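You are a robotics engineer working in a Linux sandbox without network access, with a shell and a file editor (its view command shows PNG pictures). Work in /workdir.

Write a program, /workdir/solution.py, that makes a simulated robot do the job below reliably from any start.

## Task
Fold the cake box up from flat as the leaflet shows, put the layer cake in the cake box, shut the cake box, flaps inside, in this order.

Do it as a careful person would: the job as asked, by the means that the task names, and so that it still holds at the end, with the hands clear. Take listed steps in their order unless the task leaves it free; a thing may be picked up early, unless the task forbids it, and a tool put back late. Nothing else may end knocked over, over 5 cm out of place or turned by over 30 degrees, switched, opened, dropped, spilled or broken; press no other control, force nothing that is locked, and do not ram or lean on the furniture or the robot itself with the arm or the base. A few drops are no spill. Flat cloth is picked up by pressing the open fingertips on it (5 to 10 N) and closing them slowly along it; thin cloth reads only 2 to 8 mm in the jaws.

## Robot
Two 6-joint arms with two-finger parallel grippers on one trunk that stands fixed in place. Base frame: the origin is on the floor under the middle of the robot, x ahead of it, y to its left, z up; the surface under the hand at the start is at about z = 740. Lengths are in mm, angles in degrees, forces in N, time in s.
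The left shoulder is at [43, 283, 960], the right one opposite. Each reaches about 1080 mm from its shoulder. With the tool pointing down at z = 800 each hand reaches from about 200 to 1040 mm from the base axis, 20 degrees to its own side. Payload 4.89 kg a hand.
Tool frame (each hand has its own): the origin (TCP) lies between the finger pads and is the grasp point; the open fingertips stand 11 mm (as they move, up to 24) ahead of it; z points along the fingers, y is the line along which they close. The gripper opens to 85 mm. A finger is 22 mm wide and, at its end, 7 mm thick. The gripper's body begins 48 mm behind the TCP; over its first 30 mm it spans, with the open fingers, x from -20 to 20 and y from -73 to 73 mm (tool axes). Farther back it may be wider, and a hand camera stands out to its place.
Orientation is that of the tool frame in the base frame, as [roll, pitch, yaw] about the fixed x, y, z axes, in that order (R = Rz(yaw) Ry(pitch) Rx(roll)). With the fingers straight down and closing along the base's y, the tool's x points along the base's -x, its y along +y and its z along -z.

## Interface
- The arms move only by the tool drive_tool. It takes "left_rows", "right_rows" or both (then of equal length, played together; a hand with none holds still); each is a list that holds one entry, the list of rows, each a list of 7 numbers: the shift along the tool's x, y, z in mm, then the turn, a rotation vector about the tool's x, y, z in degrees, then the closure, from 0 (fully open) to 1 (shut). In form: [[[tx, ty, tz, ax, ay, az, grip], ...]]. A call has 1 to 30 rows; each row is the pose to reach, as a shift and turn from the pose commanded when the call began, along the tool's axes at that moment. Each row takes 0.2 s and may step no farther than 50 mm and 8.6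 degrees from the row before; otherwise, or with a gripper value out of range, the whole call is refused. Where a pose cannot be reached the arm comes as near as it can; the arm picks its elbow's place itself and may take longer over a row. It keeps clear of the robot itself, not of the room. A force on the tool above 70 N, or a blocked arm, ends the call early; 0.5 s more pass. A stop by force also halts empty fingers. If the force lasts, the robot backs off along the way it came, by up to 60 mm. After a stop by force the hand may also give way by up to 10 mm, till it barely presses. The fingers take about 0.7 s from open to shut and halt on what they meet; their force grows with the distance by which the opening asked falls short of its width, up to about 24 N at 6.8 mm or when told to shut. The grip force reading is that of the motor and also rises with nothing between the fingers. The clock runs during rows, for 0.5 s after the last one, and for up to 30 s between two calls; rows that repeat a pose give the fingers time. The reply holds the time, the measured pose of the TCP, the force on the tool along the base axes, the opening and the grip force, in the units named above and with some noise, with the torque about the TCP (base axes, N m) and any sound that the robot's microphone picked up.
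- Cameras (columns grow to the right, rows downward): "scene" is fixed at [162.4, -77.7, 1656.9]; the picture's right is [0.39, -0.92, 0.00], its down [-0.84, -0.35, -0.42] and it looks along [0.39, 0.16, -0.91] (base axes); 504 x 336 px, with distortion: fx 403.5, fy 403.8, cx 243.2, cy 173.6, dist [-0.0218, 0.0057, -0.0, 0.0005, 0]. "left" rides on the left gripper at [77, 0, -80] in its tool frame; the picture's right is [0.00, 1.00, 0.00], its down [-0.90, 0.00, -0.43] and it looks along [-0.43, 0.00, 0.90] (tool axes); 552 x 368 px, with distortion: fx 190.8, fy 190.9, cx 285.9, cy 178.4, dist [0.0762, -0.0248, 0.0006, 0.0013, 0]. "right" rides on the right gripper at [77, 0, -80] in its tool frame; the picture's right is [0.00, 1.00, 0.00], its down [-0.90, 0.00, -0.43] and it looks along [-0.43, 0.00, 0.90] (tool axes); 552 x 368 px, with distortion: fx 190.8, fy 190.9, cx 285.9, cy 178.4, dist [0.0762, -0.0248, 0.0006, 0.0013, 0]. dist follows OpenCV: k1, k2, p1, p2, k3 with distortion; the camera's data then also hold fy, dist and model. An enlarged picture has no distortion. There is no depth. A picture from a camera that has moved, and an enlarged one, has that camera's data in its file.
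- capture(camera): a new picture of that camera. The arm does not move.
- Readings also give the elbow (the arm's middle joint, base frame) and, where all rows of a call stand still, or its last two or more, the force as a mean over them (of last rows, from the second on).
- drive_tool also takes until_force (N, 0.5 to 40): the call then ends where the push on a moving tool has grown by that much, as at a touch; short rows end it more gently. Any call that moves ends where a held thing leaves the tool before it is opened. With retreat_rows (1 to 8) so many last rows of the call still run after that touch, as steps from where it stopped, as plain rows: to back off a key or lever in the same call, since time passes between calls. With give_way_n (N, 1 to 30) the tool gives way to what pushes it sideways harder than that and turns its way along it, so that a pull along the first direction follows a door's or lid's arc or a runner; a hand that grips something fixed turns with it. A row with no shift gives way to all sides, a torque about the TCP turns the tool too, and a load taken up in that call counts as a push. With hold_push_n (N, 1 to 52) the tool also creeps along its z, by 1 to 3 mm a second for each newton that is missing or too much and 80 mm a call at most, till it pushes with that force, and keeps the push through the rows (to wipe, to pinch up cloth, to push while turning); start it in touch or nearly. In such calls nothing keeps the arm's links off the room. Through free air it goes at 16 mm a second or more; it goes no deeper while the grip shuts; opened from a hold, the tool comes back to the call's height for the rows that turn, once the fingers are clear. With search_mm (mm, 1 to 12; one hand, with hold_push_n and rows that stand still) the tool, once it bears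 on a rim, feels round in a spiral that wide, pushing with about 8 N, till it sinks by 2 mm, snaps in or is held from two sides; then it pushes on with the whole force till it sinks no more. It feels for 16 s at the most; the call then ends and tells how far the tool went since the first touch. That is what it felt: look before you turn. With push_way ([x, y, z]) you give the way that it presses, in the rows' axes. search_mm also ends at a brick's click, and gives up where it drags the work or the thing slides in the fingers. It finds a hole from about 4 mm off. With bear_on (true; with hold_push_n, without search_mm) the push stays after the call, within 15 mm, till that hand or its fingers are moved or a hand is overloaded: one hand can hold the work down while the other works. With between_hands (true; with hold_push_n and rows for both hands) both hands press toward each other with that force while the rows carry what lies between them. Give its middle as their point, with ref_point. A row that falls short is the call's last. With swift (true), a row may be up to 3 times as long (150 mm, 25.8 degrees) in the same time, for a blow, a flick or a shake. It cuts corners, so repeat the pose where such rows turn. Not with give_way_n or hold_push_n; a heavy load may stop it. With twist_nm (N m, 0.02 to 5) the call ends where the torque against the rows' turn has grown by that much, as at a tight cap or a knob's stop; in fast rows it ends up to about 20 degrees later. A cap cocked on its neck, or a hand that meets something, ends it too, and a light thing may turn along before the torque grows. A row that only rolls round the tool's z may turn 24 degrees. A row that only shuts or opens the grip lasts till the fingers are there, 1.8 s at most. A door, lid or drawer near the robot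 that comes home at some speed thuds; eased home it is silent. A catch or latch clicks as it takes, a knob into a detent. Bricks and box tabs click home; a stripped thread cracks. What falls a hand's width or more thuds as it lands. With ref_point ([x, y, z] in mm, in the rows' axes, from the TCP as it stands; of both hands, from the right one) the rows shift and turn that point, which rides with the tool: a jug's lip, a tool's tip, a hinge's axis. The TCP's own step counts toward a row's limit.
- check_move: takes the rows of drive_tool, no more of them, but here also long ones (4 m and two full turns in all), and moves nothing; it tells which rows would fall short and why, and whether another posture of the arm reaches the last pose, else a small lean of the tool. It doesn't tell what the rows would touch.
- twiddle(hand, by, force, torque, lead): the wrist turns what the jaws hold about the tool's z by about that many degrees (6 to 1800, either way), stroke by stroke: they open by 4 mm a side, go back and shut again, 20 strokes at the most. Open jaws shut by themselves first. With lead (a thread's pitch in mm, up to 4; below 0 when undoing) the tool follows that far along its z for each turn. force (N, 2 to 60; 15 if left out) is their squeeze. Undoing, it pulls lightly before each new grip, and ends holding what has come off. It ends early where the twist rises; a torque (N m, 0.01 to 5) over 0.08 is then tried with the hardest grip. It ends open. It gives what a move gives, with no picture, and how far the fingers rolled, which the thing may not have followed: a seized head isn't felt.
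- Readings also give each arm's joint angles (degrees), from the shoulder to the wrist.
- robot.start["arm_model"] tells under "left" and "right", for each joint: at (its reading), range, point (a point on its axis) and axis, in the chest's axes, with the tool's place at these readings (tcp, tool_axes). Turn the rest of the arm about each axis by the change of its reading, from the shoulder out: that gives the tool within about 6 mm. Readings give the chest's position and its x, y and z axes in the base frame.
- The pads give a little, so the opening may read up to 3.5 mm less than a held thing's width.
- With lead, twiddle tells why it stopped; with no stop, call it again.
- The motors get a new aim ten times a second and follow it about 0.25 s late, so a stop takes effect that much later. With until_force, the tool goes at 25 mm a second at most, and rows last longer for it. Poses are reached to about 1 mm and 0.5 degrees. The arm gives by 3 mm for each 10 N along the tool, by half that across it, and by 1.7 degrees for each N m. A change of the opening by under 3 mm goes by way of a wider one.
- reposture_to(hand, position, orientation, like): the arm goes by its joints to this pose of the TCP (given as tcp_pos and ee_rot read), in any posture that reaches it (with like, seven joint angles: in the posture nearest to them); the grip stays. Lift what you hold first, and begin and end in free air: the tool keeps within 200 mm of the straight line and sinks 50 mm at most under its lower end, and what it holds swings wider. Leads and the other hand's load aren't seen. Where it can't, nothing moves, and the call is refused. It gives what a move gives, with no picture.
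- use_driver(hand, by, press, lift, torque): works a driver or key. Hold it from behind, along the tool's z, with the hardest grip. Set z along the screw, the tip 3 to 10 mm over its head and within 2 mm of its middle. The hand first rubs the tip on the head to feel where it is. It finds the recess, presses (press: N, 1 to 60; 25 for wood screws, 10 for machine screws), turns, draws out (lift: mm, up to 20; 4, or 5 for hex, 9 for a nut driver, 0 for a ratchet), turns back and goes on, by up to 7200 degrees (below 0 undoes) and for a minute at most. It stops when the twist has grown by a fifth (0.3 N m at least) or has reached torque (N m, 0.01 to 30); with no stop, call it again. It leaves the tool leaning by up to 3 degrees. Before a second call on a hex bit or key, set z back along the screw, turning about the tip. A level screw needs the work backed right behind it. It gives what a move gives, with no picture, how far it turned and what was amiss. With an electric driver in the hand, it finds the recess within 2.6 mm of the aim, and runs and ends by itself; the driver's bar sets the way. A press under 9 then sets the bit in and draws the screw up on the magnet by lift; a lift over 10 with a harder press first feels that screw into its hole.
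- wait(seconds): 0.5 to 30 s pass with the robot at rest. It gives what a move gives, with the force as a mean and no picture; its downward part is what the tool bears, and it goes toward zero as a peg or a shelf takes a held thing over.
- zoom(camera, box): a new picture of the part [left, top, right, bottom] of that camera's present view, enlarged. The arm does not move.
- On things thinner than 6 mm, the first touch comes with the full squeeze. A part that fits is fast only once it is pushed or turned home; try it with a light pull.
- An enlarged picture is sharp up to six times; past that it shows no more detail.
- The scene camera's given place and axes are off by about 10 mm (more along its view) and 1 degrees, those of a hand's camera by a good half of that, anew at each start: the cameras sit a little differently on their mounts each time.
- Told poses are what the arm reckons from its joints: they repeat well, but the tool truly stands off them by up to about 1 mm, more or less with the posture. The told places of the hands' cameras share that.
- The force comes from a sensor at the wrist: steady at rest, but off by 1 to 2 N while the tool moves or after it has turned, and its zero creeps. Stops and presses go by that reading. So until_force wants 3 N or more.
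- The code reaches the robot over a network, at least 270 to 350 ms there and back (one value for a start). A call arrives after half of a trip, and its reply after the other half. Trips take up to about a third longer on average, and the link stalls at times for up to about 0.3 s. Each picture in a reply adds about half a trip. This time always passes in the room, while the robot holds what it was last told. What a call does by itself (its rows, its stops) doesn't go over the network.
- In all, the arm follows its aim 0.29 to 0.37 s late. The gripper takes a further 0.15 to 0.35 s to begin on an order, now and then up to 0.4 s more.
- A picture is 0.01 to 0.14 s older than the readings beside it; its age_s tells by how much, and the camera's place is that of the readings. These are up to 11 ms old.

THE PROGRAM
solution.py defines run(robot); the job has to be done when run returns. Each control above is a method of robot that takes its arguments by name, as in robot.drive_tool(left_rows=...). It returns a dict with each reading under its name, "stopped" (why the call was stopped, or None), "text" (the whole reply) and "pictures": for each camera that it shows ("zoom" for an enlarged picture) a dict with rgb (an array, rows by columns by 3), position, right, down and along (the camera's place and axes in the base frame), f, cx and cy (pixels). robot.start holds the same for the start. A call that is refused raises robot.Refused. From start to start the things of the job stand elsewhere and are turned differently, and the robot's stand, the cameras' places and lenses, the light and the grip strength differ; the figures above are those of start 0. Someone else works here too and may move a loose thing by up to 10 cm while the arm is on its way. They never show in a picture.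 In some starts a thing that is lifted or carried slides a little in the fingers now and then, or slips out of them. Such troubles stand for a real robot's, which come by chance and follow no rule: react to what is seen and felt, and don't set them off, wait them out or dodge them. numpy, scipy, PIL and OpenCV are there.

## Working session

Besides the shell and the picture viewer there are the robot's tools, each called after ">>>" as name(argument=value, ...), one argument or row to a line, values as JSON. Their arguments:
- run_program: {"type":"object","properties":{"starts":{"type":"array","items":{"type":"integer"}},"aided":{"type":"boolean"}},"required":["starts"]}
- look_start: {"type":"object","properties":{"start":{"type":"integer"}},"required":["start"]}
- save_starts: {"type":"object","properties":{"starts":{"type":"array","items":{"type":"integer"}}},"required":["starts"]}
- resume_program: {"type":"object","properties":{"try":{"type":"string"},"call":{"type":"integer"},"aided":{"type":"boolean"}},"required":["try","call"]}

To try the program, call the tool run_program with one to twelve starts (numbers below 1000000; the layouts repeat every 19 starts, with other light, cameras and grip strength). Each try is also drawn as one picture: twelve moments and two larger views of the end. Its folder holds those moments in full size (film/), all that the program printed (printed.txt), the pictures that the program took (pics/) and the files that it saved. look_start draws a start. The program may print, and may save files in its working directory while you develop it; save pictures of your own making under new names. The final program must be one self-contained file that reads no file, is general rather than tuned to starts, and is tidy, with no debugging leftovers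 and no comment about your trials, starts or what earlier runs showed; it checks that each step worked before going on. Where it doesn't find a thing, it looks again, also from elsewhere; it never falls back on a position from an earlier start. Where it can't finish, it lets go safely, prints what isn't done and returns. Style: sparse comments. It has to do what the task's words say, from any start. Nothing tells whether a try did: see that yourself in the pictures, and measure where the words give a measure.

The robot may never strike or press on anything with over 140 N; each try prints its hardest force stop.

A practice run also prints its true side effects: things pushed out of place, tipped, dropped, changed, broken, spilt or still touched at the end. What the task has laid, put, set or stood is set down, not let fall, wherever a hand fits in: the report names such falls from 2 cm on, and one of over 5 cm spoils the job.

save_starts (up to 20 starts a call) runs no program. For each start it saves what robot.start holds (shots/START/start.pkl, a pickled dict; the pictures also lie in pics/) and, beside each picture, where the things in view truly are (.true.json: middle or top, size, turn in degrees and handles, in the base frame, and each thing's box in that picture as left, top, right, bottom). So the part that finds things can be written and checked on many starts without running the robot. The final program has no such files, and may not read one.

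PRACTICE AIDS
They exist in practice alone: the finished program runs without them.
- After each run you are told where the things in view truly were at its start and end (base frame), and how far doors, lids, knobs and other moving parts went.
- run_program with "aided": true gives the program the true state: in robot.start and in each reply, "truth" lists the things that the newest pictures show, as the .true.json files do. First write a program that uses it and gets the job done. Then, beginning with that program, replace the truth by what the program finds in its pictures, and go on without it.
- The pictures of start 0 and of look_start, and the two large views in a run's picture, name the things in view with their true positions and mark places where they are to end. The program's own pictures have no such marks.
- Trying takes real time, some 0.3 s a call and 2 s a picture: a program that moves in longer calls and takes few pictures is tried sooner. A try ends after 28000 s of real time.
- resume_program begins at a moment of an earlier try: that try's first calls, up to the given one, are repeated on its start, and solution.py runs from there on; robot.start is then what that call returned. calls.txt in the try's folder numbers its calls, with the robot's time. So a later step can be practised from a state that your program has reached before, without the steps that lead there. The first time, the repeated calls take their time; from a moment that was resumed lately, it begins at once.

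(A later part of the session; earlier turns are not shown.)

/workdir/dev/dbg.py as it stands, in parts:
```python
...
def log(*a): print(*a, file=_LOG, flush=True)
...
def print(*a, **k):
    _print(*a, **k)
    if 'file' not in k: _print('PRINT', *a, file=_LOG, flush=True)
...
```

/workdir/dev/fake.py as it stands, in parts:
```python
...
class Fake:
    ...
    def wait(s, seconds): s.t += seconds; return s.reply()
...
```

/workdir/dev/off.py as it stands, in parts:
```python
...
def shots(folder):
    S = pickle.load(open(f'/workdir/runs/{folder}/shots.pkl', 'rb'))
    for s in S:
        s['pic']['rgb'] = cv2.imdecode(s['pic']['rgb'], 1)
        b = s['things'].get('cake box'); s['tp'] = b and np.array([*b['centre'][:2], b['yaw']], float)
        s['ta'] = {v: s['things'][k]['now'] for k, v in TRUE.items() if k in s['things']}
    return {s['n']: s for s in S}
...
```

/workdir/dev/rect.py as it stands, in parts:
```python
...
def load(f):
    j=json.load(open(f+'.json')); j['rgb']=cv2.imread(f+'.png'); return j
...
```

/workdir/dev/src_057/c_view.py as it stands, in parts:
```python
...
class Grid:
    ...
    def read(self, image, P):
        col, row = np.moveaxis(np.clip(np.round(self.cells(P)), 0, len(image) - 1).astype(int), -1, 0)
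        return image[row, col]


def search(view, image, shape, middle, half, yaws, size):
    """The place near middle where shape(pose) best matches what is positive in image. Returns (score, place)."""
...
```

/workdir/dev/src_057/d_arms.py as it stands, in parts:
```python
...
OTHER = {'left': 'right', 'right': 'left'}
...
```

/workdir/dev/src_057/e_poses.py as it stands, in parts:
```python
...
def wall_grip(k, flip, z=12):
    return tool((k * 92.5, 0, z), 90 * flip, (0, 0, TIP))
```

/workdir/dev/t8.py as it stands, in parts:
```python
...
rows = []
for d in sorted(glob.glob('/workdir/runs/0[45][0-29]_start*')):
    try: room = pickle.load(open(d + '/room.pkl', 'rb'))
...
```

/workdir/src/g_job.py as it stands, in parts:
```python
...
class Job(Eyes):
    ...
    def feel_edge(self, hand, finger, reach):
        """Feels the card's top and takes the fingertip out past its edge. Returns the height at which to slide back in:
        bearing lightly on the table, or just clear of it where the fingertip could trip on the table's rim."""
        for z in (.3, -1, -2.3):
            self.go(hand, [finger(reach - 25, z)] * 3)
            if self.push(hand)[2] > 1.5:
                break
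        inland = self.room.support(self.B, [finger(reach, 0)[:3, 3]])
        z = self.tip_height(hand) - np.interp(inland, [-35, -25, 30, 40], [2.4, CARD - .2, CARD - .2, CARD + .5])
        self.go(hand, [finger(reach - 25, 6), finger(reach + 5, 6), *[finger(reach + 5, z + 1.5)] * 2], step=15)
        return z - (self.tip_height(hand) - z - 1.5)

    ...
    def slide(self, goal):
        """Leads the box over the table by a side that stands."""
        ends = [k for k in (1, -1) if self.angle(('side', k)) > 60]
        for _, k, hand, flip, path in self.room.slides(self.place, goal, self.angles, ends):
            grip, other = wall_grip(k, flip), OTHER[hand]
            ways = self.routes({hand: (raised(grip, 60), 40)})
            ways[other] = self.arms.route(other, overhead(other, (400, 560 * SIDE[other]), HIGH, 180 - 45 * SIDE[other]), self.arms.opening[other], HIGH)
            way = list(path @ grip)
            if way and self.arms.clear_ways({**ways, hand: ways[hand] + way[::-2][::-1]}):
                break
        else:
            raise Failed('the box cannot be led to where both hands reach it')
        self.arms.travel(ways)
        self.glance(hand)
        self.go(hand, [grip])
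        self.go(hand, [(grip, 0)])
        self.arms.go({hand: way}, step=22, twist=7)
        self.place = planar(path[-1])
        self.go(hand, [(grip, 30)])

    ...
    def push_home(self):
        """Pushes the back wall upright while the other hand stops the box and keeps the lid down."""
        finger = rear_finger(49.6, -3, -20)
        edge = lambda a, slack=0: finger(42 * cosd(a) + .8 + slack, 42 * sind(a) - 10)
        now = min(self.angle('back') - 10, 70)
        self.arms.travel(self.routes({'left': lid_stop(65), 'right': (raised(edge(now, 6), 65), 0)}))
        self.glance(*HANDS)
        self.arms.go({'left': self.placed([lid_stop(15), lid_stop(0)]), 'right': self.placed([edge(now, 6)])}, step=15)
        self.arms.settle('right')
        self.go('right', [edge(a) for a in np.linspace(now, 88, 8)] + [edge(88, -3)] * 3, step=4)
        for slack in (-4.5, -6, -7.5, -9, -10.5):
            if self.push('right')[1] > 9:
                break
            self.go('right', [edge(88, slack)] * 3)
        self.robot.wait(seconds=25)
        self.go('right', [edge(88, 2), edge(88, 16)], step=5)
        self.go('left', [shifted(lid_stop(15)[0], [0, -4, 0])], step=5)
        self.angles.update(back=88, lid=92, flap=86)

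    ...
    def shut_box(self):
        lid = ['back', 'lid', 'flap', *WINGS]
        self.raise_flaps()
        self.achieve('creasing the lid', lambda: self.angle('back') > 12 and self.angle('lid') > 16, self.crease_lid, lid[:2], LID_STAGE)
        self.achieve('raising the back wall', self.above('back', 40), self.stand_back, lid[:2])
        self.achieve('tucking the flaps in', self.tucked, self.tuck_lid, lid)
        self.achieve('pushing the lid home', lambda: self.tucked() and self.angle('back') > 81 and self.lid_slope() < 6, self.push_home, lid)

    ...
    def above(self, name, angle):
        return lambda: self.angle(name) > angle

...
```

```bash
cd /workdir; sed -i "s#0\[45\]\[0-29\]_start#0[45][0-289]_start#" dev/t8.py; python3 dev/t8.py | cut -c1-130 | awk '$0 ~ /STOP|miss/ || $2 ~ /^058/' | head -60; grep -h 'catch off' runs/058_start*/log.txt | awk '{print $9}' | sort -n | uniq -c | tr '\n' ';'; for s in 47 48 51 52 54 55 34 6 4 1 38 40; do sed -n '/^crease_lid/,/^tuck_lid/p' runs/058_start$s/log.txt | grep look | sed -E 's/.*(sh[0-9.]+).*(back.*)/\1 \2/' | tr '\n' '|'; echo; done
```

```text
-93 058_start34 crease_wing [1 [526. 206.] off -0.4 d -3.7 z -1.9 at -1.9 in -91 f[7.6 -2.9 -0.1]
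-80 052_start51 crease_wing [1 [657. 321.] miss
-80 058_start51 crease_wing [1 [649. 313.] off -0.4 d -3.5 z -1.7 at -0.7 in -76 f[8.2 -0.8 0.1]
-63 058_start51 crease_flap [534. 168.] off -2.1 d -7.0 z -0.8 at -0.7 in -57 f[-2.8 10.9 2.0]
-62 058_start52 crease_flap [218.  40.] off -1.9 d -6.7 z -1.3 at -2.6 in -58 f[-2.7 10.7 0.4]
-58 058_start48 crease_flap [268.  43.] off 0.8 d -3.1 z -1.3 at -2.3 in -58 f[-2.9 10.5 -0.4]
-32 058_start51 crease_lid [571. 160.] off -0.3 d -4.3 z 1.0 at 0.5 in -26 f[-2.6 6.7 0.3]
-26 058_start52 crease_lid [256.  41.] off -0.8 d -3.8 z 1.0 at 1.4 in -22 f[-1.0 7.1 0.9]
-24 058_start34 fold_side [1 [674. 259.] off -0.2 d -3.9 z -0.1 at -0.1 in -20 f[7.5 0.7 0.0]
-22 058_start48 crease_lid [305.  43.] off 1.2 d -2.2 z 1.0 at 0.4 in -22 f[-2.7 8.8 1.1]
-9 058_start51 fold_side [1 [722. 288.] off -0.9 d -4.1 z 1.3 at 1.4 in -9 f[7.5 0.5 0.6]
-2 058_start40 crease_flap [280. -29.] off 0.5 d -3.0 z 0.1 at 0.1 in 2 f[-1.6 11.0 2.9]
-2 058_start47 fold_side [-1 [226. 115.] off 0.4 d -3.1 z 0.3 at 0.4 in 2 f[-8.2 -0.7 1.3]
2 052_start54 crease_flap [283. -31.] STOP
6 052_start40 crease_wing [1 [285. 160.] STOP
6 058_start38 crease_flap [281.  46.] off -1.7 d -5.5 z 0.7 at 0.4 in 10 f[-3.7 11.4 2.0]
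6 058_start40 crease_wing [1 [285. 156.] off -0.6 d -3.0 z 0.7 at 0.5 in 6 f[7.9 0.9 1.2]
6 058_start54 crease_flap [286. -32.] off -0.7 d -4.4 z 0.8 at 0.5 in 10 f[-2.3 11.3 3.0]
10 058_start4 crease_flap [333. -32.] off -1.6 d -6.0 z 0.6 at 0.7 in 14 f[-2.3 11.6 2.9]
10 058_start47 crease_flap [239. -44.] off 0.2 d -4.3 z 0.8 at 1.1 in 14 f[-3.6 11.1 3.2]
10 058_start55 crease_flap [237. -27.] off -0.1 d -5.2 z 0.0 at 0.1 in 14 f[-2.2 10.7 3.1]
14 058_start1 crease_flap [241. 190.] off -3.2 d -7.5 z 0.5 at 0.1 in 18 f[-1.2 10.6 1.0]
14 058_start4 crease_wing [1 [337. 154.] off -0.2 d -3.2 z 0.7 at 0.3 in 14 f[7.0 -0.8 0.7]
15 058_start34 crease_flap [497.  22.] off -2.3 d -5.2 z 0.2 at 0.3 in 18 f[-2.3 11.4 3.7]
18 052_start54 crease_wing [1 [296. 155.] STOP
18 058_start48 crease_wing [1 [346. 211.] off -0.5 d -3.5 z 0.9 at 0.7 in 18 f[8.4 0.3 -0.5]
18 058_start52 crease_wing [1 [296. 208.] off 0.6 d -2.2 z 0.6 at 0.9 in 18 f[8.7 0.6 0.9]
18 058_start54 crease_wing [1 [296. 153.] off 0.5 d -2.2 z 0.8 at 0.8 in 22 f[8.4 -2.0 1.0]
18 058_start6 crease_flap [294. 234.] off -4.4 d -9.3 z 0.6 at 0.9 in 22 f[-3.0 10.8 1.6]
20 058_start34 fold_side [-1 [664. 182.] off -1.8 d -5.2 z -0.2 at 0.2 in 29 f[-8.1 -0.8 3.4]
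22 058_start48 crease_wing [-1 [351. -63.] off 1.1 d -2.2 z 0.3 at 0.4 in 22 f[-11.8 0.4 1.0]
22 058_start52 crease_wing [-1 [302. -65.] off 1.0 d -2.2 z 0.0 at 0.0 in 22 f[-9.7 -0.9 1.7]
30 058_start6 fold_side [-1 [306. 156.] off -1.9 d -5.0 z 0.3 at 0.6 in 34 f[-7.1 0.4 1.3]
32 058_start34 crease_lid [532.  32.] off -0.8 d -3.1 z 1.0 at 0.8 in 32 f[-1.4 6.5 0.2]
34 058_start40 crease_lid [312. -15.] off 0.6 d -2.2 z 1.0 at 1.3 in 34 f[-0.6 7.9 1.0]
34 058_start55 crease_wing [1 [263. 157.] off -1.9 d -5.0 z 1.4 at 0.5 in 38 f[9.4 -3.5 0.9]
42 058_start38 crease_wing [1 [319. 228.] off 1.0 d -2.2 z -0.0 at 0.1 in 42 f[11.7 0.1 1.3]
42 058_start38 crease_lid [316.  55.] off -0.6 d -4.3 z 1.0 at 1.4 in 42 f[-1.9 9.3 3.7]
42 058_start4 crease_lid [366. -17.] off -0.6 d -3.0 z 1.0 at 1.4 in 46 f[-0.9 6.1 1.1]
42 058_start47 crease_wing [1 [272. 140.] STOP
42 058_start47 crease_wing [1 [271. 140.] off 0.2 d -3.0 z -0.8 at 0.3 in 46 f[9.1 0.2 5.4]
42 058_start54 crease_lid [320. -19.] off 0.5 d -2.2 z 1.0 at 0.9 in 42 f[-0.6 7.4 2.4]
46 058_start47 crease_lid [276. -35.] off 1.7 d -2.2 z 1.0 at 1.1 in 50 f[-2.8 9.6 2.5]
46 058_start55 crease_lid [272. -16.] off 0.7 d -2.2 z 1.0 at 0.9 in 46 f[-1.0 6.0 0.9]
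50 058_start1 crease_lid [278. 183.] off -0.4 d -3.8 z 1.0 at 1.3 in 54 f[-1.3 7.5 0.4]
54 058_start4 fold_side [1 [377. 148.] off -1.1 d -4.7 z 0.1 at 0.3 in 54 f[9.4 0.7 2.0]
58 058_start48 fold_side [-1 [385. 224.] off -0.3 d -3.8 z -0.4 at 0.1 in 58 f[-9.6 0.8 4.5]
58 058_start6 crease_lid [332. 234.] off -0.9 d -3.5 z 1.0 at 1.3 in 58 f[-1.2 6.6 1.4]
78 052_start47 fold_side [1 [307. 155.] miss
169 049_start13 fold_side [1 [665. -21.] miss
      1 -2.6;      1 -2.3;      1 -1.9;      2 -0.7;      1 -0.4;      1 -0.2;      2 -0.1;      1 0.0;      7 0.1;      5 0.2;     13 0.3;     11 0.4;      9 0.5;      2 0.6;      4 0.7;      2 0.8;      4 0.9;      1 1.0;      2 1.1;      1 1.2;      4 1.3;      4 1.4;      1 1.5;      1 1.6;      1 1.7;      2 1.9;      1 2.8;      1 3.0;      2 3.1;      3 3.2;      2 3.4;      1 3.5;      1 3.7;      1 4.4;sh0.98 back=37/33 lid=40/43|sh0.99 back=49/44 lid=36/44|
sh1.00 back=37/35 lid=39/42|sh0.99 back=44/44 lid=41/42|
sh0.99 back=29/30 lid=47/46|sh0.98 back=45/42 lid=43/47|
sh0.99 back=28/26 lid=37/40|sh0.95 back=58/43 lid=27/47|
sh1.00 back=29/25 lid=40/44|sh0.95 back=60/43 lid=26/48|
sh0.99 back=36/33 lid=40/44|sh1.00 back=52/43 lid=33/44|
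sh0.98 back=38/35 lid=40/43|sh0.98 back=51/45 lid=35/44|
sh1.00 back=38/34 lid=39/44|sh0.99 back=50/43 lid=36/44|
sh0.99 back=39/35 lid=38/43|sh0.99 back=49/44 lid=37/43|
sh0.99 back=35/32 lid=40/44|sh0.99 back=52/42 lid=32/45|
sh0.98 back=24/20 lid=36/39|sh1.00 back=44/40 lid=41/46|
sh0.96 back=39/36 lid=39/42|sh0.98 back=50/44 lid=36/43|
```

```bash
cd /workdir; cat > dev/t10.py <<'E'
import pickle,glob,sys,numpy as np,re
for d in sorted(sum([glob.glob(f'/workdir/runs/{r}_start*') for r in sys.argv[1:]],[])):
    try: S=pickle.load(open(d+'/shots.pkl','rb'))
    except Exception: continue
    out=[]
    for name in ('layer cake','cake board','box leaflet'):
        last=None
        for s in S:
            t=s['things'].get(name)
            if not t: continue
            p=np.array([*t['centre'],t['yaw']])
            if last is not None and np.abs(p-last).max()>1.5 and not (name=='layer cake' and s['doing'] not in ('finding the things',) and not s['doing'].startswith(('fold','creasing the in','rais','lock',"creasing the lid's"))):
                out.append(f"{name} #{s['n']} {s['doing']} {p-last}")
            last=p
    L=open(d+'/log.txt').read()
    m=re.search(r'survey.*cake \[(.*?)\]',L); c=re.search(r'    cake \[(.*?)\]',L)
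    if m and c:
        dd=np.array(m.group(1).split(),float)-np.array(c.group(1).split(),float)
        if np.abs(dd[:2]).max()>8: out.append(f'cake moved {dd}')
    out+=[l.strip()[:100] for l in L.split('\n') if 'glance FAILED' in l or 'slipped' in l]
    if out: print(d[14:],out)
E
python3 dev/t10.py 047 048 049 050 052 058; cat runs/058_start47/calls.txt | head -3; ls runs/058_start47 | head -50 | tr '\n' ' '
```

```text
047_start1 ['cake board #248 putting the cake in [-4.  0.  0. -2.]', 'PRINT putting the cake in: the cake slipped out of the fingers', 'glance FAILED #258 the box is no longer where it was share 1.00 err[3.2 0.7 0.5] was err[12.1 -12.5 ']
049_start13 ['layer cake #30 folding up a side [9. 6. 0. 0.]', 'layer cake #52 folding up a side [ 4.  3.  0. -1.]', 'cake board #30 folding up a side [9. 6. 0. 0.]', 'cake board #52 folding up a side [ 4.  3.  0. -1.]']
049_start18 ['glance FAILED #214 the box is no longer where it was share 0.09 err[-92.2 -18.1 12.8] was err[-92.0 ']
050_start13 ['PRINT putting the cake in: the cake slipped out of the fingers']
058_start47 ['box leaflet #99 creasing the inner wall [2. 0. 0. 0.]']
1 3.1 s drive_tool
2 3.5 s capture
3 4.0 s capture
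calls.txt film film.png log.txt pics printed.txt room.pkl shots.pkl solution.py state_100.pkl state_124.pkl state_156.pkl state_167.pkl state_181.pkl state_198.pkl state_214.pkl state_232.pkl state_249.pkl state_266.pkl state_27.pkl state_278.pkl state_292.pkl state_309.pkl state_39.pkl state_56.pkl state_69.pkl state_82.pkl state_9.pkl 
```

```bash
cd /workdir; grep -n -B12 -A10 'glance FAILED' runs/049_start18/log.txt | cut -c1-210; sed -n '/^slide/,/^raise_front/p' runs/058_start47/log.txt | grep 'look\|goal\|^hook' | cut -c1-120 | head; python3 - <<'E'
import pickle
S=pickle.load(open('/workdir/runs/058_start47/shots.pkl','rb'))
print([ (s['n'],s['things'].get('box leaflet',{}).get('centre'),s['things'].get('box leaflet',{}).get('yaw')) for s in S if 60<s['n']<170][::2])
print(S[-1]['things']['box leaflet'])
E
```

```text
47-    glance r err[-0.8 2.1 0.2] sh1.00 n169
48-    catch off -0.2 d -2.2 z -0.0 f[-7.1 0.8 3.2]
49-  look #179 t297 [527.7 192.0 84.2] err[-0.2 1.3 0.2] sh0.95 w+=47/44 w-=47/44
50-crease_flap [] #179
51-    glance lr err[-0.0 1.3 0.2] sh0.98 n293
52-    glance r err[0.4 2.6 0.3] sh1.00 n67
53-    catch off -4.3 d -9.4 z 0.5 f[-1.3 10.5 0.8]
54-  look #203 t338 [531.0 194.5 85.3] err[-0.6 1.0 0.3] sh0.98 w+=47/44 w-=48/44 flap=65/64
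55-    cake in False err[0.2 2.9 0.1] [-296.9 -26.4 0.0]
56-put_cake [] #203
57-    cake [533.8 -103.9 105.9] err[-0.3 2.4 0.9]
58-    glance l err[-0.3 0.6 0.5] sh0.89 n179
59:    glance FAILED #214 the box is no longer where it was share 0.09 err[-92.2 -18.1 12.8] was err[-92.0 -19.3 14.5] s+=89 s-=89 e+=90 e-=90 front=89 ridge=87 inner=92 w+=44 flap=64
60-    set down: width 52.0 grip 15.8
61-      #215 stop: stopped in row 4 (right hand): the force on the tool changed by as much as was asked; the commanded pose now l
62-    down at 23.8 [740.0, 774.0]
63-PRINT putting the cake in: the box is no longer where it was
64-  look #223 t373 [543.5 287.0 70.3] err[-1.5 1.1 0.3] sh0.93 w+=46/44 w-=10/6 flap=64/64
65-    cake in False err[2.6 0.8 0.6] [-113.7 67.7 0.0]
66-    goal [583.7 210.6 90.0] lack -15
67-slide [] #223
68-    glance l err[-1.7 0.5 -0.1] sh0.84 n188
69-  look #234 t398 [582.1 211.4 89.5] err[-0.6 0.9 -0.5] sh0.92 w+=45/44 w-=8/6 flap=65/64
  look #39 t78 [400.5 0.7 116.0] err[-0.5 -0.3 0.0] sh0.98 s-=86/82 e-=-26/-26 s+=1/0
  look #56 t107 [400.7 0.4 116.1] err[0.0 -0.8 0.1] sh0.96 s-=79/82 e-=-26/-26 s+=83/82 e+=-28/-28
  look #69 t128 [401.0 -0.4 116.1] err[-0.8 -0.7 0.1] sh0.99 s-=79/82 e-=-25/-26 s+=77/76 e+=75/74
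  look #82 t150 [400.9 -0.0 116.2] err[0.0 0.1 0.2] sh0.92 s-=80/77 e-=75/74 s+=78/76 e+=78/74
hook_inner [] #82
  look #100 t185 [400.0 -0.3 116.4] err[-0.3 0.1 0.4] sh0.96 s-=81/76 e-=74/74 s+=76/76 e+=78/74 ridge=6/2 inner=76/78
  look #167 t304 [454.1 50.7 106.3] err[0.7 -0.3 0.3] sh0.97 
  look #181 t328 [453.4 50.2 106.2] err[0.1 -0.5 0.2] sh0.99 w+=1/0
  look #198 t357 [453.5 49.9 106.3] err[-0.2 -0.4 0.3] sh0.99 w+=47/44
  look #214 t383 [453.4 50.3 106.4] err[0.2 -0.5 0.4] sh0.97 w+=46/44 w-=49/44
[(68, [659.0, 187.0, 873.0], -92.0), (72, [659.0, 187.0, 873.0], -92.0), (81, [660.0, 187.0, 873.0], -91.0), (85, [660.0, 187.0, 873.0], -91.0), (99, [662.0, 187.0, 873.0], -91.0), (103, [662.0, 187.0, 873.0], -91.0), (110, [662.0, 187.0, 873.0], -91.0), (123, [662.0, 187.0, 873.0], -91.0), (127, [662.0, 187.0, 873.0], -91.0), (134, [662.0, 187.0, 873.0], -91.0), (155, [662.0, 187.0, 873.0], -91.0), (160, [662.0, 187.0, 873.0], -91.0), (167, [662.0, 187.0, 873.0], -91.0)]
{'name': 'box leaflet', 'centre': [662.0, 187.0, 873.0], 'size': [420.0, 193.0, 265.0], 'yaw': -91.0, 'tilt': 0, 'foot_top_z': [740.0, 1005.0]}
```

View /workdir/runs/058_start47/film.png

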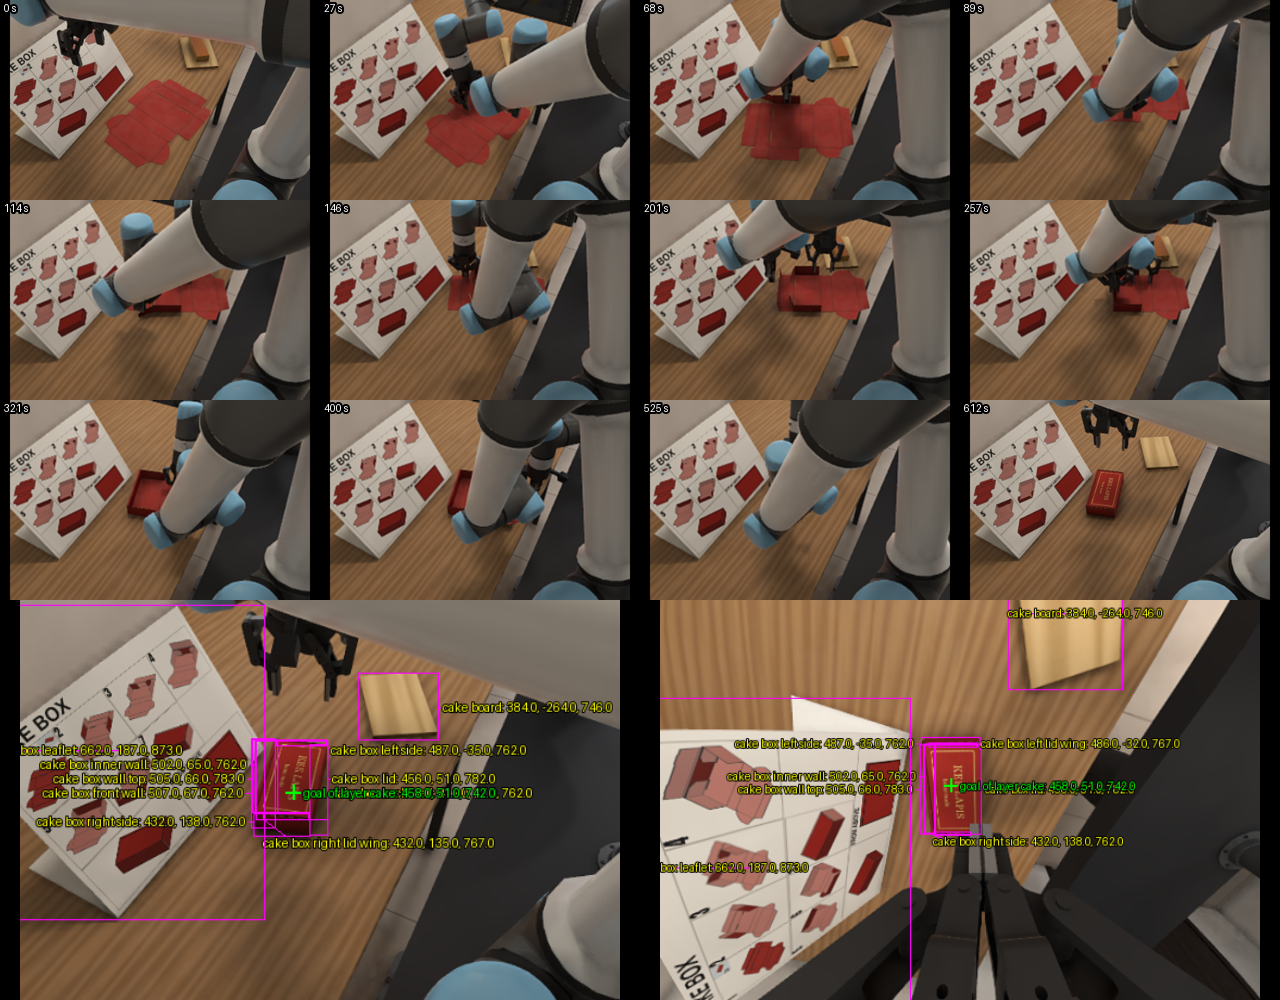

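```bash
cd /workdir; python3 - <<'E'
p='src/g_job.py'; s=open(p).read()
def rep(a,b):
    global s
    assert s.count(a)==1,a
    s=s.replace(a,b)
rep("[-35, -25, 30, 40]","[-35, -25, 70, 80]")
rep("self.above('back', 40), self.stand_back","self.above('back', 33), self.stand_back")
rep("grip, other = wall_grip(k, flip), OTHER[hand]","grip, other = wall_grip(k, flip, 33 if self.locked else 12), OTHER[hand]")
rep("""        self.robot.wait(seconds=25)
""","""        self.robot.wait(seconds=25)  # lets the creases set
""")
open(p,'w').write(s)
E
dev/build.sh dbg.py; python3 dev/fake.py 28 | grep 'PRINT\|Trace\|Error\|strain' | head; dev/build.sh; cp -r src dev/src_059; python3 -c "print([(1140+l,(1140+l)%19) for l in (3,5,7,8,11,12,18,13,9,15,0,2)])"
```

```text
PRINT The box is folded up and shut, with the cake in it.
[(1143, 3), (1145, 5), (1147, 7), (1148, 8), (1151, 11), (1152, 12), (1158, 18), (1153, 13), (1149, 9), (1155, 15), (1140, 0), (1142, 2)]
```

>>> run_program(
  starts=[1143,1145,1147,1148,1151,1152,1158,1153,1149,1155,1140,1142],
)

```text
start 1143: the program ran to its end; ended at 608 s after 319 calls; force stops 0; side effects: none; picture: runs/059_start1143/film.png
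truly, at the start (base frame, mm): cake box middle [410.0, 207.0, 741.0], turned -73.0 degrees; layer cake middle [479.0, -180.0, 767.0], turned 59.0 degrees; cake box inside top [411.0, 207.0, 742.0], turned -73.0 degrees; box leaflet middle [778.0, 289.0, 873.0], turned -77.0 degrees; cake board middle [479.0, -180.0, 746.0], turned 55.0 degrees; cake box lid flap middle [602.0, 266.0, 741.0], turned to 0.0 degrees (shut 90.0, open 0.0); cake box left lid wing middle [514.0, 346.0, 741.0], turned to 0.0 degrees (shut 90.0, open 0.0); cake box lid middle [541.0, 247.0, 741.0], turned to 0.0 degrees (shut 90.0, open 0.0); cake box right lid wing middle [574.0, 150.0, 741.0], turned to 0.0 degrees (shut 90.0, open 0.0); cake box back wall middle [477.0, 228.0, 741.0], turned to 0.0 degrees (shut 90.0, open 0.0); cake box right side middle [443.0, 100.0, 741.0], turned to -0.0 degrees (shut 90.0, open 0.0); cake box right front ear middle [371.0, 78.0, 741.0], turned to -0.0 degrees (shut 90.0, open 0.0); cake box left side middle [377.0, 314.0, 741.0], turned to -0.0 degrees (shut 90.0, open 0.0)
truly, at the end (base frame, mm): cake box inside top [525.0, 111.0, 742.0], turned 92.0 degrees; cake box lid middle [522.0, 111.0, 783.0], turned to 91.3 degrees (shut 90.0, open 0.0); cake box right lid wing middle [523.0, 199.0, 767.0], turned to 87.3 degrees (shut 90.0, open 0.0); cake box left lid wing middle [528.0, 23.0, 767.0], turned to 87.3 degrees (shut 90.0, open 0.0); cake box right side middle [524.0, 202.0, 762.0], turned to 89.0 degrees (shut 90.0, open 0.0); cake box left side middle [529.0, 20.0, 762.0], turned to 89.0 degrees (shut 90.0, open 0.0); cake box wall top middle [574.0, 112.0, 783.0], turned to 85.1 degrees (shut 90.0, open 0.0); cake box back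 wall middle [477.0, 110.0, 762.0], turned to 89.2 degrees (shut 90.0, open 0.0); cake box inner wall middle [571.0, 112.0, 763.0], turned to 93.9 degrees (shut 90.0, open 0.0); cake box front wall middle [576.0, 112.0, 762.0], turned to 89.3 degrees (shut 90.0, open 0.0); cake board middle [479.0, -180.0, 746.0], turned 55.0 degrees; box leaflet middle [778.0, 289.0, 873.0], turned -77.0 degrees
truly, parts that move: cake box lid flap turns from 90 (shut) to 0 (open) degrees: 0 at the start, 0 to 141.7 on the way, 88.8 at the end; cake box left lid wing turns from 90 (shut) to 0 (open) degrees: 0 at the start, 0 to 98.4 on the way, 87.3 at the end; cake box lid turns from 90 (shut) to 0 (open) degrees: 0 at the start, 0 to 123.7 on the way, 91.3 at the end; cake box right lid wing turns from 90 (shut) to 0 (open) degrees: 0 at the start, 0 to 99.5 on the way, 87.3 at the end; cake box back wall turns from 90 (shut) to 0 (open) degrees: 0 at the start, -1.7 to 90.5 on the way, 89.2 at the end; cake box right side turns from 90 (shut) to 0 (open) degrees: -0 at the start, -0 to 155.1 on the way, 89 at the end; cake box right front ear turns from 90 (shut) to 0 (open) degrees: -0 at the start, -43.1 to 142.3 on the way, 89.5 at the end; cake box left side turns from 90 (shut) to 0 (open) degrees: -0 at the start, -0 to 154.9 on the way, 89 at the end
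The box is folded up and shut, with the cake in it.

start 1145: the program ran to its end; ended at 575 s after 307 calls; force stops 0; side effects: none; picture: runs/059_start1145/film.png
truly, at the start (base frame, mm): cake box middle [430.0, 112.0, 741.0], turned -49.0 degrees; layer cake middle [423.0, -150.0, 767.0], turned -45.0 degrees; cake box inside top [431.0, 113.0, 742.0], turned -49.0 degrees; cake board middle [423.0, -150.0, 746.0], turned -49.0 degrees; cake box right front ear middle [447.0, -21.0, 741.0], turned to -0.0 degrees (shut 90.0, open 0.0); cake box right side middle [503.0, 28.0, 741.0], turned to -0.0 degrees (shut 90.0, open 0.0); cake box lid flap middle [581.0, 244.0, 741.0], turned to 0.0 degrees (shut 90.0, open 0.0); box leaflet middle [774.0, 17.0, 873.0], turned -100.0 degrees; cake box left lid wing middle [468.0, 282.0, 741.0], turned to 0.0 degrees (shut 90.0, open 0.0); cake box lid middle [533.0, 203.0, 741.0], turned to 0.0 degrees (shut 90.0, open 0.0); cake box right lid wing middle [603.0, 127.0, 741.0], turned to 0.0 degrees (shut 90.0, open 0.0); cake box front wall middle [376.0, 66.0, 741.0], turned to -0.0 degrees (shut 90.0, open 0.0); cake box wall top middle [359.0, 50.0, 741.0], turned to -0.0 degrees (shut 90.0, open 0.0); cake box inner wall middle [342.0, 35.0, 741.0], turned to -0.0 degrees (shut 90.0, open 0.0); cake box back wall middle [483.0, 159.0, 741.0], turned to 0.0 degrees (shut 90.0, open 0.0); cake box left side middle [356.0, 197.0, 741.0], turned to -0.0 degrees (shut 90.0, open 0.0)
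truly, at the end (base frame, mm): cake box inside top [551.0, 277.0, 742.0], turned 94.0 degrees; cake box lid middle [543.0, 276.0, 786.0], turned to 94.0 degrees (shut 90.0, open 0.0); cake box left lid wing middle [552.0, 189.0, 771.0], turned to 87.2 degrees (shut 90.0, open 0.0); cake box right lid wing middle [541.0, 365.0, 771.0], turned to 87.2 degrees (shut 90.0, open 0.0); cake box left side middle [558.0, 186.0, 762.0], turned to 89.0 degrees (shut 90.0, open 0.0); cake box right side middle [547.0, 368.0, 762.0], turned to 89.0 degrees (shut 90.0, open 0.0); cake box wall top middle [600.0, 280.0, 783.0], turned to 86.8 degrees (shut 90.0, open 0.0); cake box back wall middle [500.0, 274.0, 762.0], turned to 82.1 degrees (shut 90.0, open 0.0); cake box inner wall middle [597.0, 280.0, 763.0], turned to 92.2 degrees (shut 90.0, open 0.0); cake box front wall middle [602.0, 280.0, 762.0], turned to 89.3 degrees (shut 90.0, open 0.0); box leaflet middle [774.0, 17.0, 873.0], turned -100.0 degrees
truly, parts that move: cake box right front ear turns from 90 (shut) to 0 (open) degrees: -0 at the start, -41.3 to 146.4 on the way, 89.5 at the end; cake box right side turns from 90 (shut) to 0 (open) degrees: -0 at the start, -0 to 154.7 on the way, 89 at the end; cake box lid flap turns from 90 (shut) to 0 (open) degrees: 0 at the start, 0 to 141 on the way, 83.9 at the end; cake box left lid wing turns from 90 (shut) to 0 (open) degrees: 0 at the start, 0 to 101.9 on the way, 87.2 at the end; cake box lid turns from 90 (shut) to 0 (open) degrees: 0 at the start, 0 to 124.2 on the way, 94 at the end; cake box right lid wing turns from 90 (shut) to 0 (open) degrees: 0 at the start, 0 to 98.2 on the way, 87.2 at the end; cake box front wall turns from 90 (shut) to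 0 (open) degrees: -0 at the start, -0.1 to 90.6 on the way, 89.3 at the end; cake box wall top turns from 90 (shut) to 0 (open) degrees: -0 at the start, -0 to 88.8 on the way, 86.8 at the end
The box is folded up and shut, with the cake in it.

start 1147: the program ran to its end; ended at 590 s after 319 calls; force stops 0; side effects: none; picture: runs/059_start1147/film.png
truly, at the start (base frame, mm): cake box middle [406.0, 194.0, 741.0], turned -108.0 degrees; layer cake middle [422.0, -131.0, 767.0], turned 176.0 degrees; cake box inside top [407.0, 193.0, 742.0], turned -108.0 degrees; cake box right lid wing middle [507.0, 52.0, 741.0], turned to 0.0 degrees (shut 90.0, open 0.0); cake box left side middle [441.0, 300.0, 741.0], turned to -0.0 degrees (shut 90.0, open 0.0); cake board middle [422.0, -131.0, 746.0], turned 172.0 degrees; cake box left front ear middle [371.0, 323.0, 741.0], turned to -0.0 degrees (shut 90.0, open 0.0); cake box left lid wing middle [572.0, 247.0, 741.0], turned to 0.0 degrees (shut 90.0, open 0.0); box leaflet middle [730.0, 160.0, 873.0], turned -90.0 degrees; cake box lid flap middle [597.0, 131.0, 741.0], turned to 0.0 degrees (shut 90.0, open 0.0); cake box lid middle [537.0, 151.0, 741.0], turned to 0.0 degrees (shut 90.0, open 0.0); cake box back wall middle [473.0, 172.0, 741.0], turned to 0.0 degrees (shut 90.0, open 0.0); cake box right side middle [371.0, 87.0, 741.0], turned to -0.0 degrees (shut 90.0, open 0.0); cake box front wall middle [339.0, 216.0, 741.0], turned to -0.0 degrees (shut 90.0, open 0.0); cake box wall top middle [317.0, 223.0, 741.0], turned to -0.0 degrees (shut 90.0, open 0.0); cake box inner wall middle [295.0, 230.0, 741.0], turned to -0.0 degrees (shut 90.0, open 0.0)
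truly, at the end (base frame, mm): cake box inside top [454.0, 108.0, 742.0], turned 85.0 degrees; cake box lid middle [452.0, 109.0, 783.0], turned to 90.4 degrees (shut 90.0, open 0.0); cake box right lid wing middle [463.0, 196.0, 768.0], turned to 87.3 degrees (shut 90.0, open 0.0); cake box left lid wing middle [446.0, 20.0, 768.0], turned to 87.3 degrees (shut 90.0, open 0.0); cake box right side middle [464.0, 199.0, 762.0], turned to 89.0 degrees (shut 90.0, open 0.0); cake box left side middle [446.0, 17.0, 762.0], turned to 89.0 degrees (shut 90.0, open 0.0); cake box wall top middle [503.0, 104.0, 783.0], turned to 87.2 degrees (shut 90.0, open 0.0); cake box back wall middle [406.0, 113.0, 762.0], turned to 89.7 degrees (shut 90.0, open 0.0); cake box inner wall middle [500.0, 104.0, 763.0], turned to 91.8 degrees (shut 90.0, open 0.0); cake box front wall middle [505.0, 103.0, 762.0], turned to 89.3 degrees (shut 90.0, open 0.0); cake board middle [422.0, -131.0, 746.0], turned 172.0 degrees; box leaflet middle [730.0, 160.0, 873.0], turned -90.0 degrees
truly, parts that move: cake box right lid wing turns from 90 (shut) to 0 (open) degrees: 0 at the start, 0 to 97.9 on the way, 87.3 at the end; cake box left side turns from 90 (shut) to 0 (open) degrees: -0 at the start, -0 to 156.9 on the way, 89 at the end; cake box left front ear turns from 90 (shut) to 0 (open) degrees: -0 at the start, -50.4 to 142.8 on the way, 89.5 at the end; cake box left lid wing turns from 90 (shut) to 0 (open) degrees: 0 at the start, 0 to 99.3 on the way, 87.3 at the end; cake box lid flap turns from 90 (shut) to 0 (open) degrees: 0 at the start, 0 to 139.6 on the way, 89.7 at the end; cake box lid turns from 90 (shut) to 0 (open) degrees: 0 at the start, -0.1 to 118.5 on the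 way, 90.4 at the end; cake box back wall turns from 90 (shut) to 0 (open) degrees: 0 at the start, -0.5 to 91.4 on the way, 89.7 at the end; cake box right side turns from 90 (shut) to 0 (open) degrees: -0 at the start, -0 to 156.3 on the way, 89 at the end
The box is folded up and shut, with the cake in it.

start 1148: the program ran to its end; ended at 592 s after 312 calls; force stops 0; side effects: none; picture: runs/059_start1148/film.png
truly, at the start (base frame, mm): cake box middle [437.0, 212.0, 741.0], turned -157.0 degrees; layer cake middle [516.0, -201.0, 767.0], turned -50.0 degrees; cake box inside top [437.0, 211.0, 742.0], turned -157.0 degrees; cake box left front ear middle [511.0, 324.0, 741.0], turned to -0.0 degrees (shut 90.0, open 0.0); cake box lid flap middle [515.0, 27.0, 741.0], turned to 0.0 degrees (shut 90.0, open 0.0); box leaflet middle [712.0, 268.0, 873.0], turned -76.0 degrees; cake box left side middle [540.0, 256.0, 741.0], turned to -0.0 degrees (shut 90.0, open 0.0); cake box inner wall middle [392.0, 320.0, 741.0], turned to -0.0 degrees (shut 90.0, open 0.0); cake box wall top middle [400.0, 299.0, 741.0], turned to -0.0 degrees (shut 90.0, open 0.0); cake box front wall middle [410.0, 278.0, 741.0], turned to -0.0 degrees (shut 90.0, open 0.0); cake box lid middle [490.0, 85.0, 741.0], turned to 0.0 degrees (shut 90.0, open 0.0); cake board middle [516.0, -201.0, 746.0], turned -54.0 degrees; cake box left lid wing middle [586.0, 123.0, 741.0], turned to 0.0 degrees (shut 90.0, open 0.0); cake box right lid wing middle [397.0, 43.0, 741.0], turned to 0.0 degrees (shut 90.0, open 0.0); cake box back wall middle [464.0, 147.0, 741.0], turned to 0.0 degrees (shut 90.0, open 0.0); cake box right front ear middle [305.0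, 237.0, 741.0], turned to -0.0 degrees (shut 90.0, open 0.0)
truly, at the end (base frame, mm): cake box inside top [457.0, 81.0, 742.0], turned 97.0 degrees; cake box lid middle [455.0, 81.0, 783.0], turned to 90.0 degrees (shut 90.0, open 0.0); cake box right lid wing middle [447.0, 168.0, 767.0], turned to 87.3 degrees (shut 90.0, open 0.0); cake box left lid wing middle [468.0, -7.0, 767.0], turned to 87.3 degrees (shut 90.0, open 0.0); cake box right side middle [447.0, 172.0, 762.0], turned to 88.9 degrees (shut 90.0, open 0.0); cake box left side middle [469.0, -10.0, 762.0], turned to 88.9 degrees (shut 90.0, open 0.0); cake box wall top middle [506.0, 87.0, 783.0], turned to 85.3 degrees (shut 90.0, open 0.0); cake box back wall middle [409.0, 75.0, 762.0], turned to 90.4 degrees (shut 90.0, open 0.0); cake box inner wall middle [503.0, 86.0, 763.0], turned to 93.7 degrees (shut 90.0, open 0.0); cake box front wall middle [508.0, 87.0, 762.0], turned to 89.3 degrees (shut 90.0, open 0.0); cake board middle [516.0, -201.0, 746.0], turned -54.0 degrees; box leaflet middle [712.0, 268.0, 873.0], turned -76.0 degrees
truly, parts that move: cake box left front ear turns from 90 (shut) to 0 (open) degrees: -0 at the start, -44 to 149.3 on the way, 89.5 at the end; cake box lid flap turns from 90 (shut) to 0 (open) degrees: 0 at the start, 0 to 141.6 on the way, 90.3 at the end; cake box left side turns from 90 (shut) to 0 (open) degrees: -0 at the start, -0 to 155.2 on the way, 88.9 at the end; cake box inner wall turns from 90 (shut) to 0 (open) degrees: -0 at the start, -0 to 146.6 on the way, 93.7 at the end; cake box wall top turns from 90 (shut) to 0 (open) degrees: -0 at the start, -0 to 87.4 on the way, 85.3 at the end; cake box front wall turns from 90 (shut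) to 0 (open) degrees: -0 at the start, -0.2 to 90.6 on the way, 89.3 at the end; cake box lid turns from 90 (shut) to 0 (open) degrees: 0 at the start, 0 to 117.5 on the way, 90 at the end; cake box left lid wing turns from 90 (shut) to 0 (open) degrees: 0 at the start, 0 to 97 on the way, 87.3 at the end
The box is folded up and shut, with the cake in it.

start 1151: the program ran to its end; ended at 514 s after 272 calls; force stops 0; side effects: none; picture: runs/059_start1151/film.png
truly, at the start (base frame, mm): cake box middle [410.0, 248.0, 741.0], turned -153.0 degrees; layer cake middle [470.0, -252.0, 767.0], turned -147.0 degrees; cake box inside top [411.0, 247.0, 742.0], turned -153.0 degrees; cake box left front ear middle [475.0, 366.0, 741.0], turned to -0.0 degrees (shut 90.0, open 0.0); cake box left side middle [510.0, 300.0, 741.0], turned to -0.0 degrees (shut 90.0, open 0.0); box leaflet middle [716.0, 193.0, 873.0], turned -96.0 degrees; cake box inner wall middle [356.0, 352.0, 741.0], turned to -0.0 degrees (shut 90.0, open 0.0); cake box wall top middle [367.0, 332.0, 741.0], turned to -0.0 degrees (shut 90.0, open 0.0); cake box front wall middle [377.0, 311.0, 741.0], turned to -0.0 degrees (shut 90.0, open 0.0); cake box lid flap middle [503.0, 70.0, 741.0], turned to 0.0 degrees (shut 90.0, open 0.0); cake board middle [470.0, -252.0, 746.0], turned -151.0 degrees; cake box left lid wing middle [566.0, 171.0, 741.0], turned to 0.0 degrees (shut 90.0, open 0.0); cake box back wall middle [443.0, 186.0, 741.0], turned to 0.0 degrees (shut 90.0, open 0.0); cake box lid middle [474.0, 126.0, 741.0], turned to 0.0 degrees (shut 90.0, open 0.0); cake box right lid wing middle [384.0, 76.0, 741.0], turned to 0.0 degrees (shut 90.0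, open 0.0); cake box right front ear middle [277.0, 263.0, 741.0], turned to -0.0 degrees (shut 90.0, open 0.0)
truly, at the end (base frame, mm): cake box inside top [440.0, 25.0, 742.0], turned 113.0 degrees; cake box lid middle [432.0, 22.0, 786.0], turned to 93.4 degrees (shut 90.0, open 0.0); cake box left lid wing middle [470.0, -58.0, 771.0], turned to 87.2 degrees (shut 90.0, open 0.0); cake box right lid wing middle [401.0, 105.0, 771.0], turned to 87.2 degrees (shut 90.0, open 0.0); cake box left side middle [476.0, -59.0, 762.0], turned to 89.0 degrees (shut 90.0, open 0.0); cake box right side middle [405.0, 110.0, 762.0], turned to 89.0 degrees (shut 90.0, open 0.0); cake box wall top middle [485.0, 44.0, 783.0], turned to 85.8 degrees (shut 90.0, open 0.0); cake box back wall middle [392.0, 5.0, 762.0], turned to 82.1 degrees (shut 90.0, open 0.0); cake box inner wall middle [482.0, 43.0, 763.0], turned to 93.1 degrees (shut 90.0, open 0.0); cake box front wall middle [487.0, 45.0, 762.0], turned to 89.3 degrees (shut 90.0, open 0.0); cake board middle [470.0, -252.0, 746.0], turned -151.0 degrees; box leaflet middle [716.0, 193.0, 873.0], turned -96.0 degrees
truly, parts that move: cake box left front ear turns from 90 (shut) to 0 (open) degrees: -0 at the start, -43.6 to 142.1 on the way, 89.5 at the end; cake box left side turns from 90 (shut) to 0 (open) degrees: -0 at the start, -0 to 155.2 on the way, 89 at the end; cake box inner wall turns from 90 (shut) to 0 (open) degrees: -0 at the start, -0 to 148.1 on the way, 93.1 at the end; cake box wall top turns from 90 (shut) to 0 (open) degrees: -0 at the start, -0 to 88 on the way, 85.8 at the end; cake box front wall turns from 90 (shut) to 0 (open) degrees: -0 at the start, -0.2 to 90.6 on the way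, 89.3 at the end; cake box lid flap turns from 90 (shut) to 0 (open) degrees: 0 at the start, -0.1 to 140.7 on the way, 84.3 at the end; cake box left lid wing turns from 90 (shut) to 0 (open) degrees: 0 at the start, 0 to 102.6 on the way, 87.2 at the end; cake box back wall turns from 90 (shut) to 0 (open) degrees: 0 at the start, -0.3 to 90.6 on the way, 82.1 at the end
The box is folded up and shut, with the cake in it.

start 1152: the program ran to its end; ended at 536 s after 275 calls; force stops 0; side effects: none; picture: runs/059_start1152/film.png
truly, at the start (base frame, mm): cake box middle [392.0, 143.0, 741.0], turned 102.0 degrees; layer cake middle [456.0, -172.0, 767.0], turned -87.0 degrees; cake box inside top [391.0, 143.0, 742.0], turned 102.0 degrees; cake box right front ear middle [442.0, 268.0, 741.0], turned to -0.0 degrees (shut 90.0, open 0.0); cake board middle [456.0, -172.0, 746.0], turned -91.0 degrees; cake box inner wall middle [507.0, 167.0, 741.0], turned to -0.0 degrees (shut 90.0, open 0.0); cake box right side middle [369.0, 252.0, 741.0], turned to -0.0 degrees (shut 90.0, open 0.0); cake box wall top middle [484.0, 163.0, 741.0], turned to -0.0 degrees (shut 90.0, open 0.0); box leaflet middle [732.0, 113.0, 873.0], turned -87.0 degrees; cake box front wall middle [462.0, 158.0, 741.0], turned to -0.0 degrees (shut 90.0, open 0.0); cake box left front ear middle [488.0, 49.0, 741.0], turned to -0.0 degrees (shut 90.0, open 0.0)
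truly, at the end (base frame, mm): cake box inside top [459.0, 108.0, 742.0], turned 110.0 degrees; cake box lid middle [457.0, 107.0, 783.0], turned to 91.2 degrees (shut 90.0, open 0.0); cake box right lid wing middle [430.0, 191.0, 767.0], turned to 87.4 degrees (shut 90.0, open 0.0); cake box left lid wing middle [488.0, 25.0, 767.0], turned to 87.4 degrees (shut 90.0, open 0.0); cake box right side middle [430.0, 194.0, 762.0], turned to 89.3 degrees (shut 90.0, open 0.0); cake box left side middle [491.0, 22.0, 762.0], turned to 89.3 degrees (shut 90.0, open 0.0); cake box wall top middle [505.0, 124.0, 783.0], turned to 91.3 degrees (shut 90.0, open 0.0); cake box back wall middle [413.0, 92.0, 762.0], turned to 89.1 degrees (shut 90.0, open 0.0); cake box inner wall middle [503.0, 123.0, 762.0], turned to 87.7 degrees (shut 90.0, open 0.0); cake box front wall middle [507.0, 125.0, 762.0], turned to 89.3 degrees (shut 90.0, open 0.0); cake board middle [456.0, -172.0, 746.0], turned -91.0 degrees; box leaflet middle [732.0, 113.0, 873.0], turned -87.0 degrees
truly, parts that move: cake box right front ear turns from 90 (shut) to 0 (open) degrees: -0 at the start, -51.8 to 140.9 on the way, 89.5 at the end; cake box inner wall turns from 90 (shut) to 0 (open) degrees: -0 at the start, -0 to 148.6 on the way, 87.7 at the end; cake box right side turns from 90 (shut) to 0 (open) degrees: -0 at the start, -0 to 157.2 on the way, 89.3 at the end; cake box wall top turns from 90 (shut) to 0 (open) degrees: -0 at the start, -0 to 93.5 on the way, 91.3 at the end; cake box front wall turns from 90 (shut) to 0 (open) degrees: -0 at the start, -0.1 to 90.6 on the way, 89.3 at the end; cake box left front ear turns from 90 (shut) to 0 (open) degrees: -0 at the start, -45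 to 142.4 on the way, 89.5 at the end; cake box right lid wing turns from 90 (shut) to 0 (open) degrees: 0 at the start, 0 to 97 on the way, 87.4 at the end; cake box back wall turns from 90 (shut) to 0 (open) degrees: -0 at the start, -0.8 to 90.5 on the way, 89.1 at the end
The box is folded up and shut, with the cake in it.

start 1158: the program ran to its end; ended at 490 s after 273 calls; force stops 0; side effects: none; picture: runs/059_start1158/film.png
truly, at the start (base frame, mm): cake box middle [515.0, 159.0, 741.0], turned 94.0 degrees; layer cake middle [536.0, -103.0, 767.0], turned 105.0 degrees; cake box inside top [514.0, 159.0, 742.0], turned 94.0 degrees; cake board middle [536.0, -103.0, 746.0], turned 101.0 degrees; cake box right front ear middle [580.0, 276.0, 741.0], turned to -0.0 degrees (shut 90.0, open 0.0); cake box right side middle [506.0, 271.0, 741.0], turned to -0.0 degrees (shut 90.0, open 0.0); cake box front wall middle [586.0, 164.0, 741.0], turned to -0.0 degrees (shut 90.0, open 0.0); cake box wall top middle [609.0, 166.0, 741.0], turned to -0.0 degrees (shut 90.0, open 0.0); cake box inner wall middle [632.0, 168.0, 741.0], turned to -0.0 degrees (shut 90.0, open 0.0); cake box left side middle [524.0, 47.0, 741.0], turned to -0.0 degrees (shut 90.0, open 0.0); cake box right lid wing middle [367.0, 250.0, 741.0], turned to 0.0 degrees (shut 90.0, open 0.0); cake box left front ear middle [598.0, 53.0, 741.0], turned to -0.0 degrees (shut 90.0, open 0.0); box leaflet middle [830.0, 229.0, 873.0], turned -84.0 degrees; cake box back wall middle [445.0, 153.0, 741.0], turned to 0.0 degrees (shut 90.0, open 0.0); cake box left lid wing middle [383.0, 46.0, 741.0], turned to 0.0 degrees (shut 90.0, open 0.0); cake box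 lid middle [378.0, 148.0, 741.0], turned to 0.0 degrees (shut 90.0, open 0.0)
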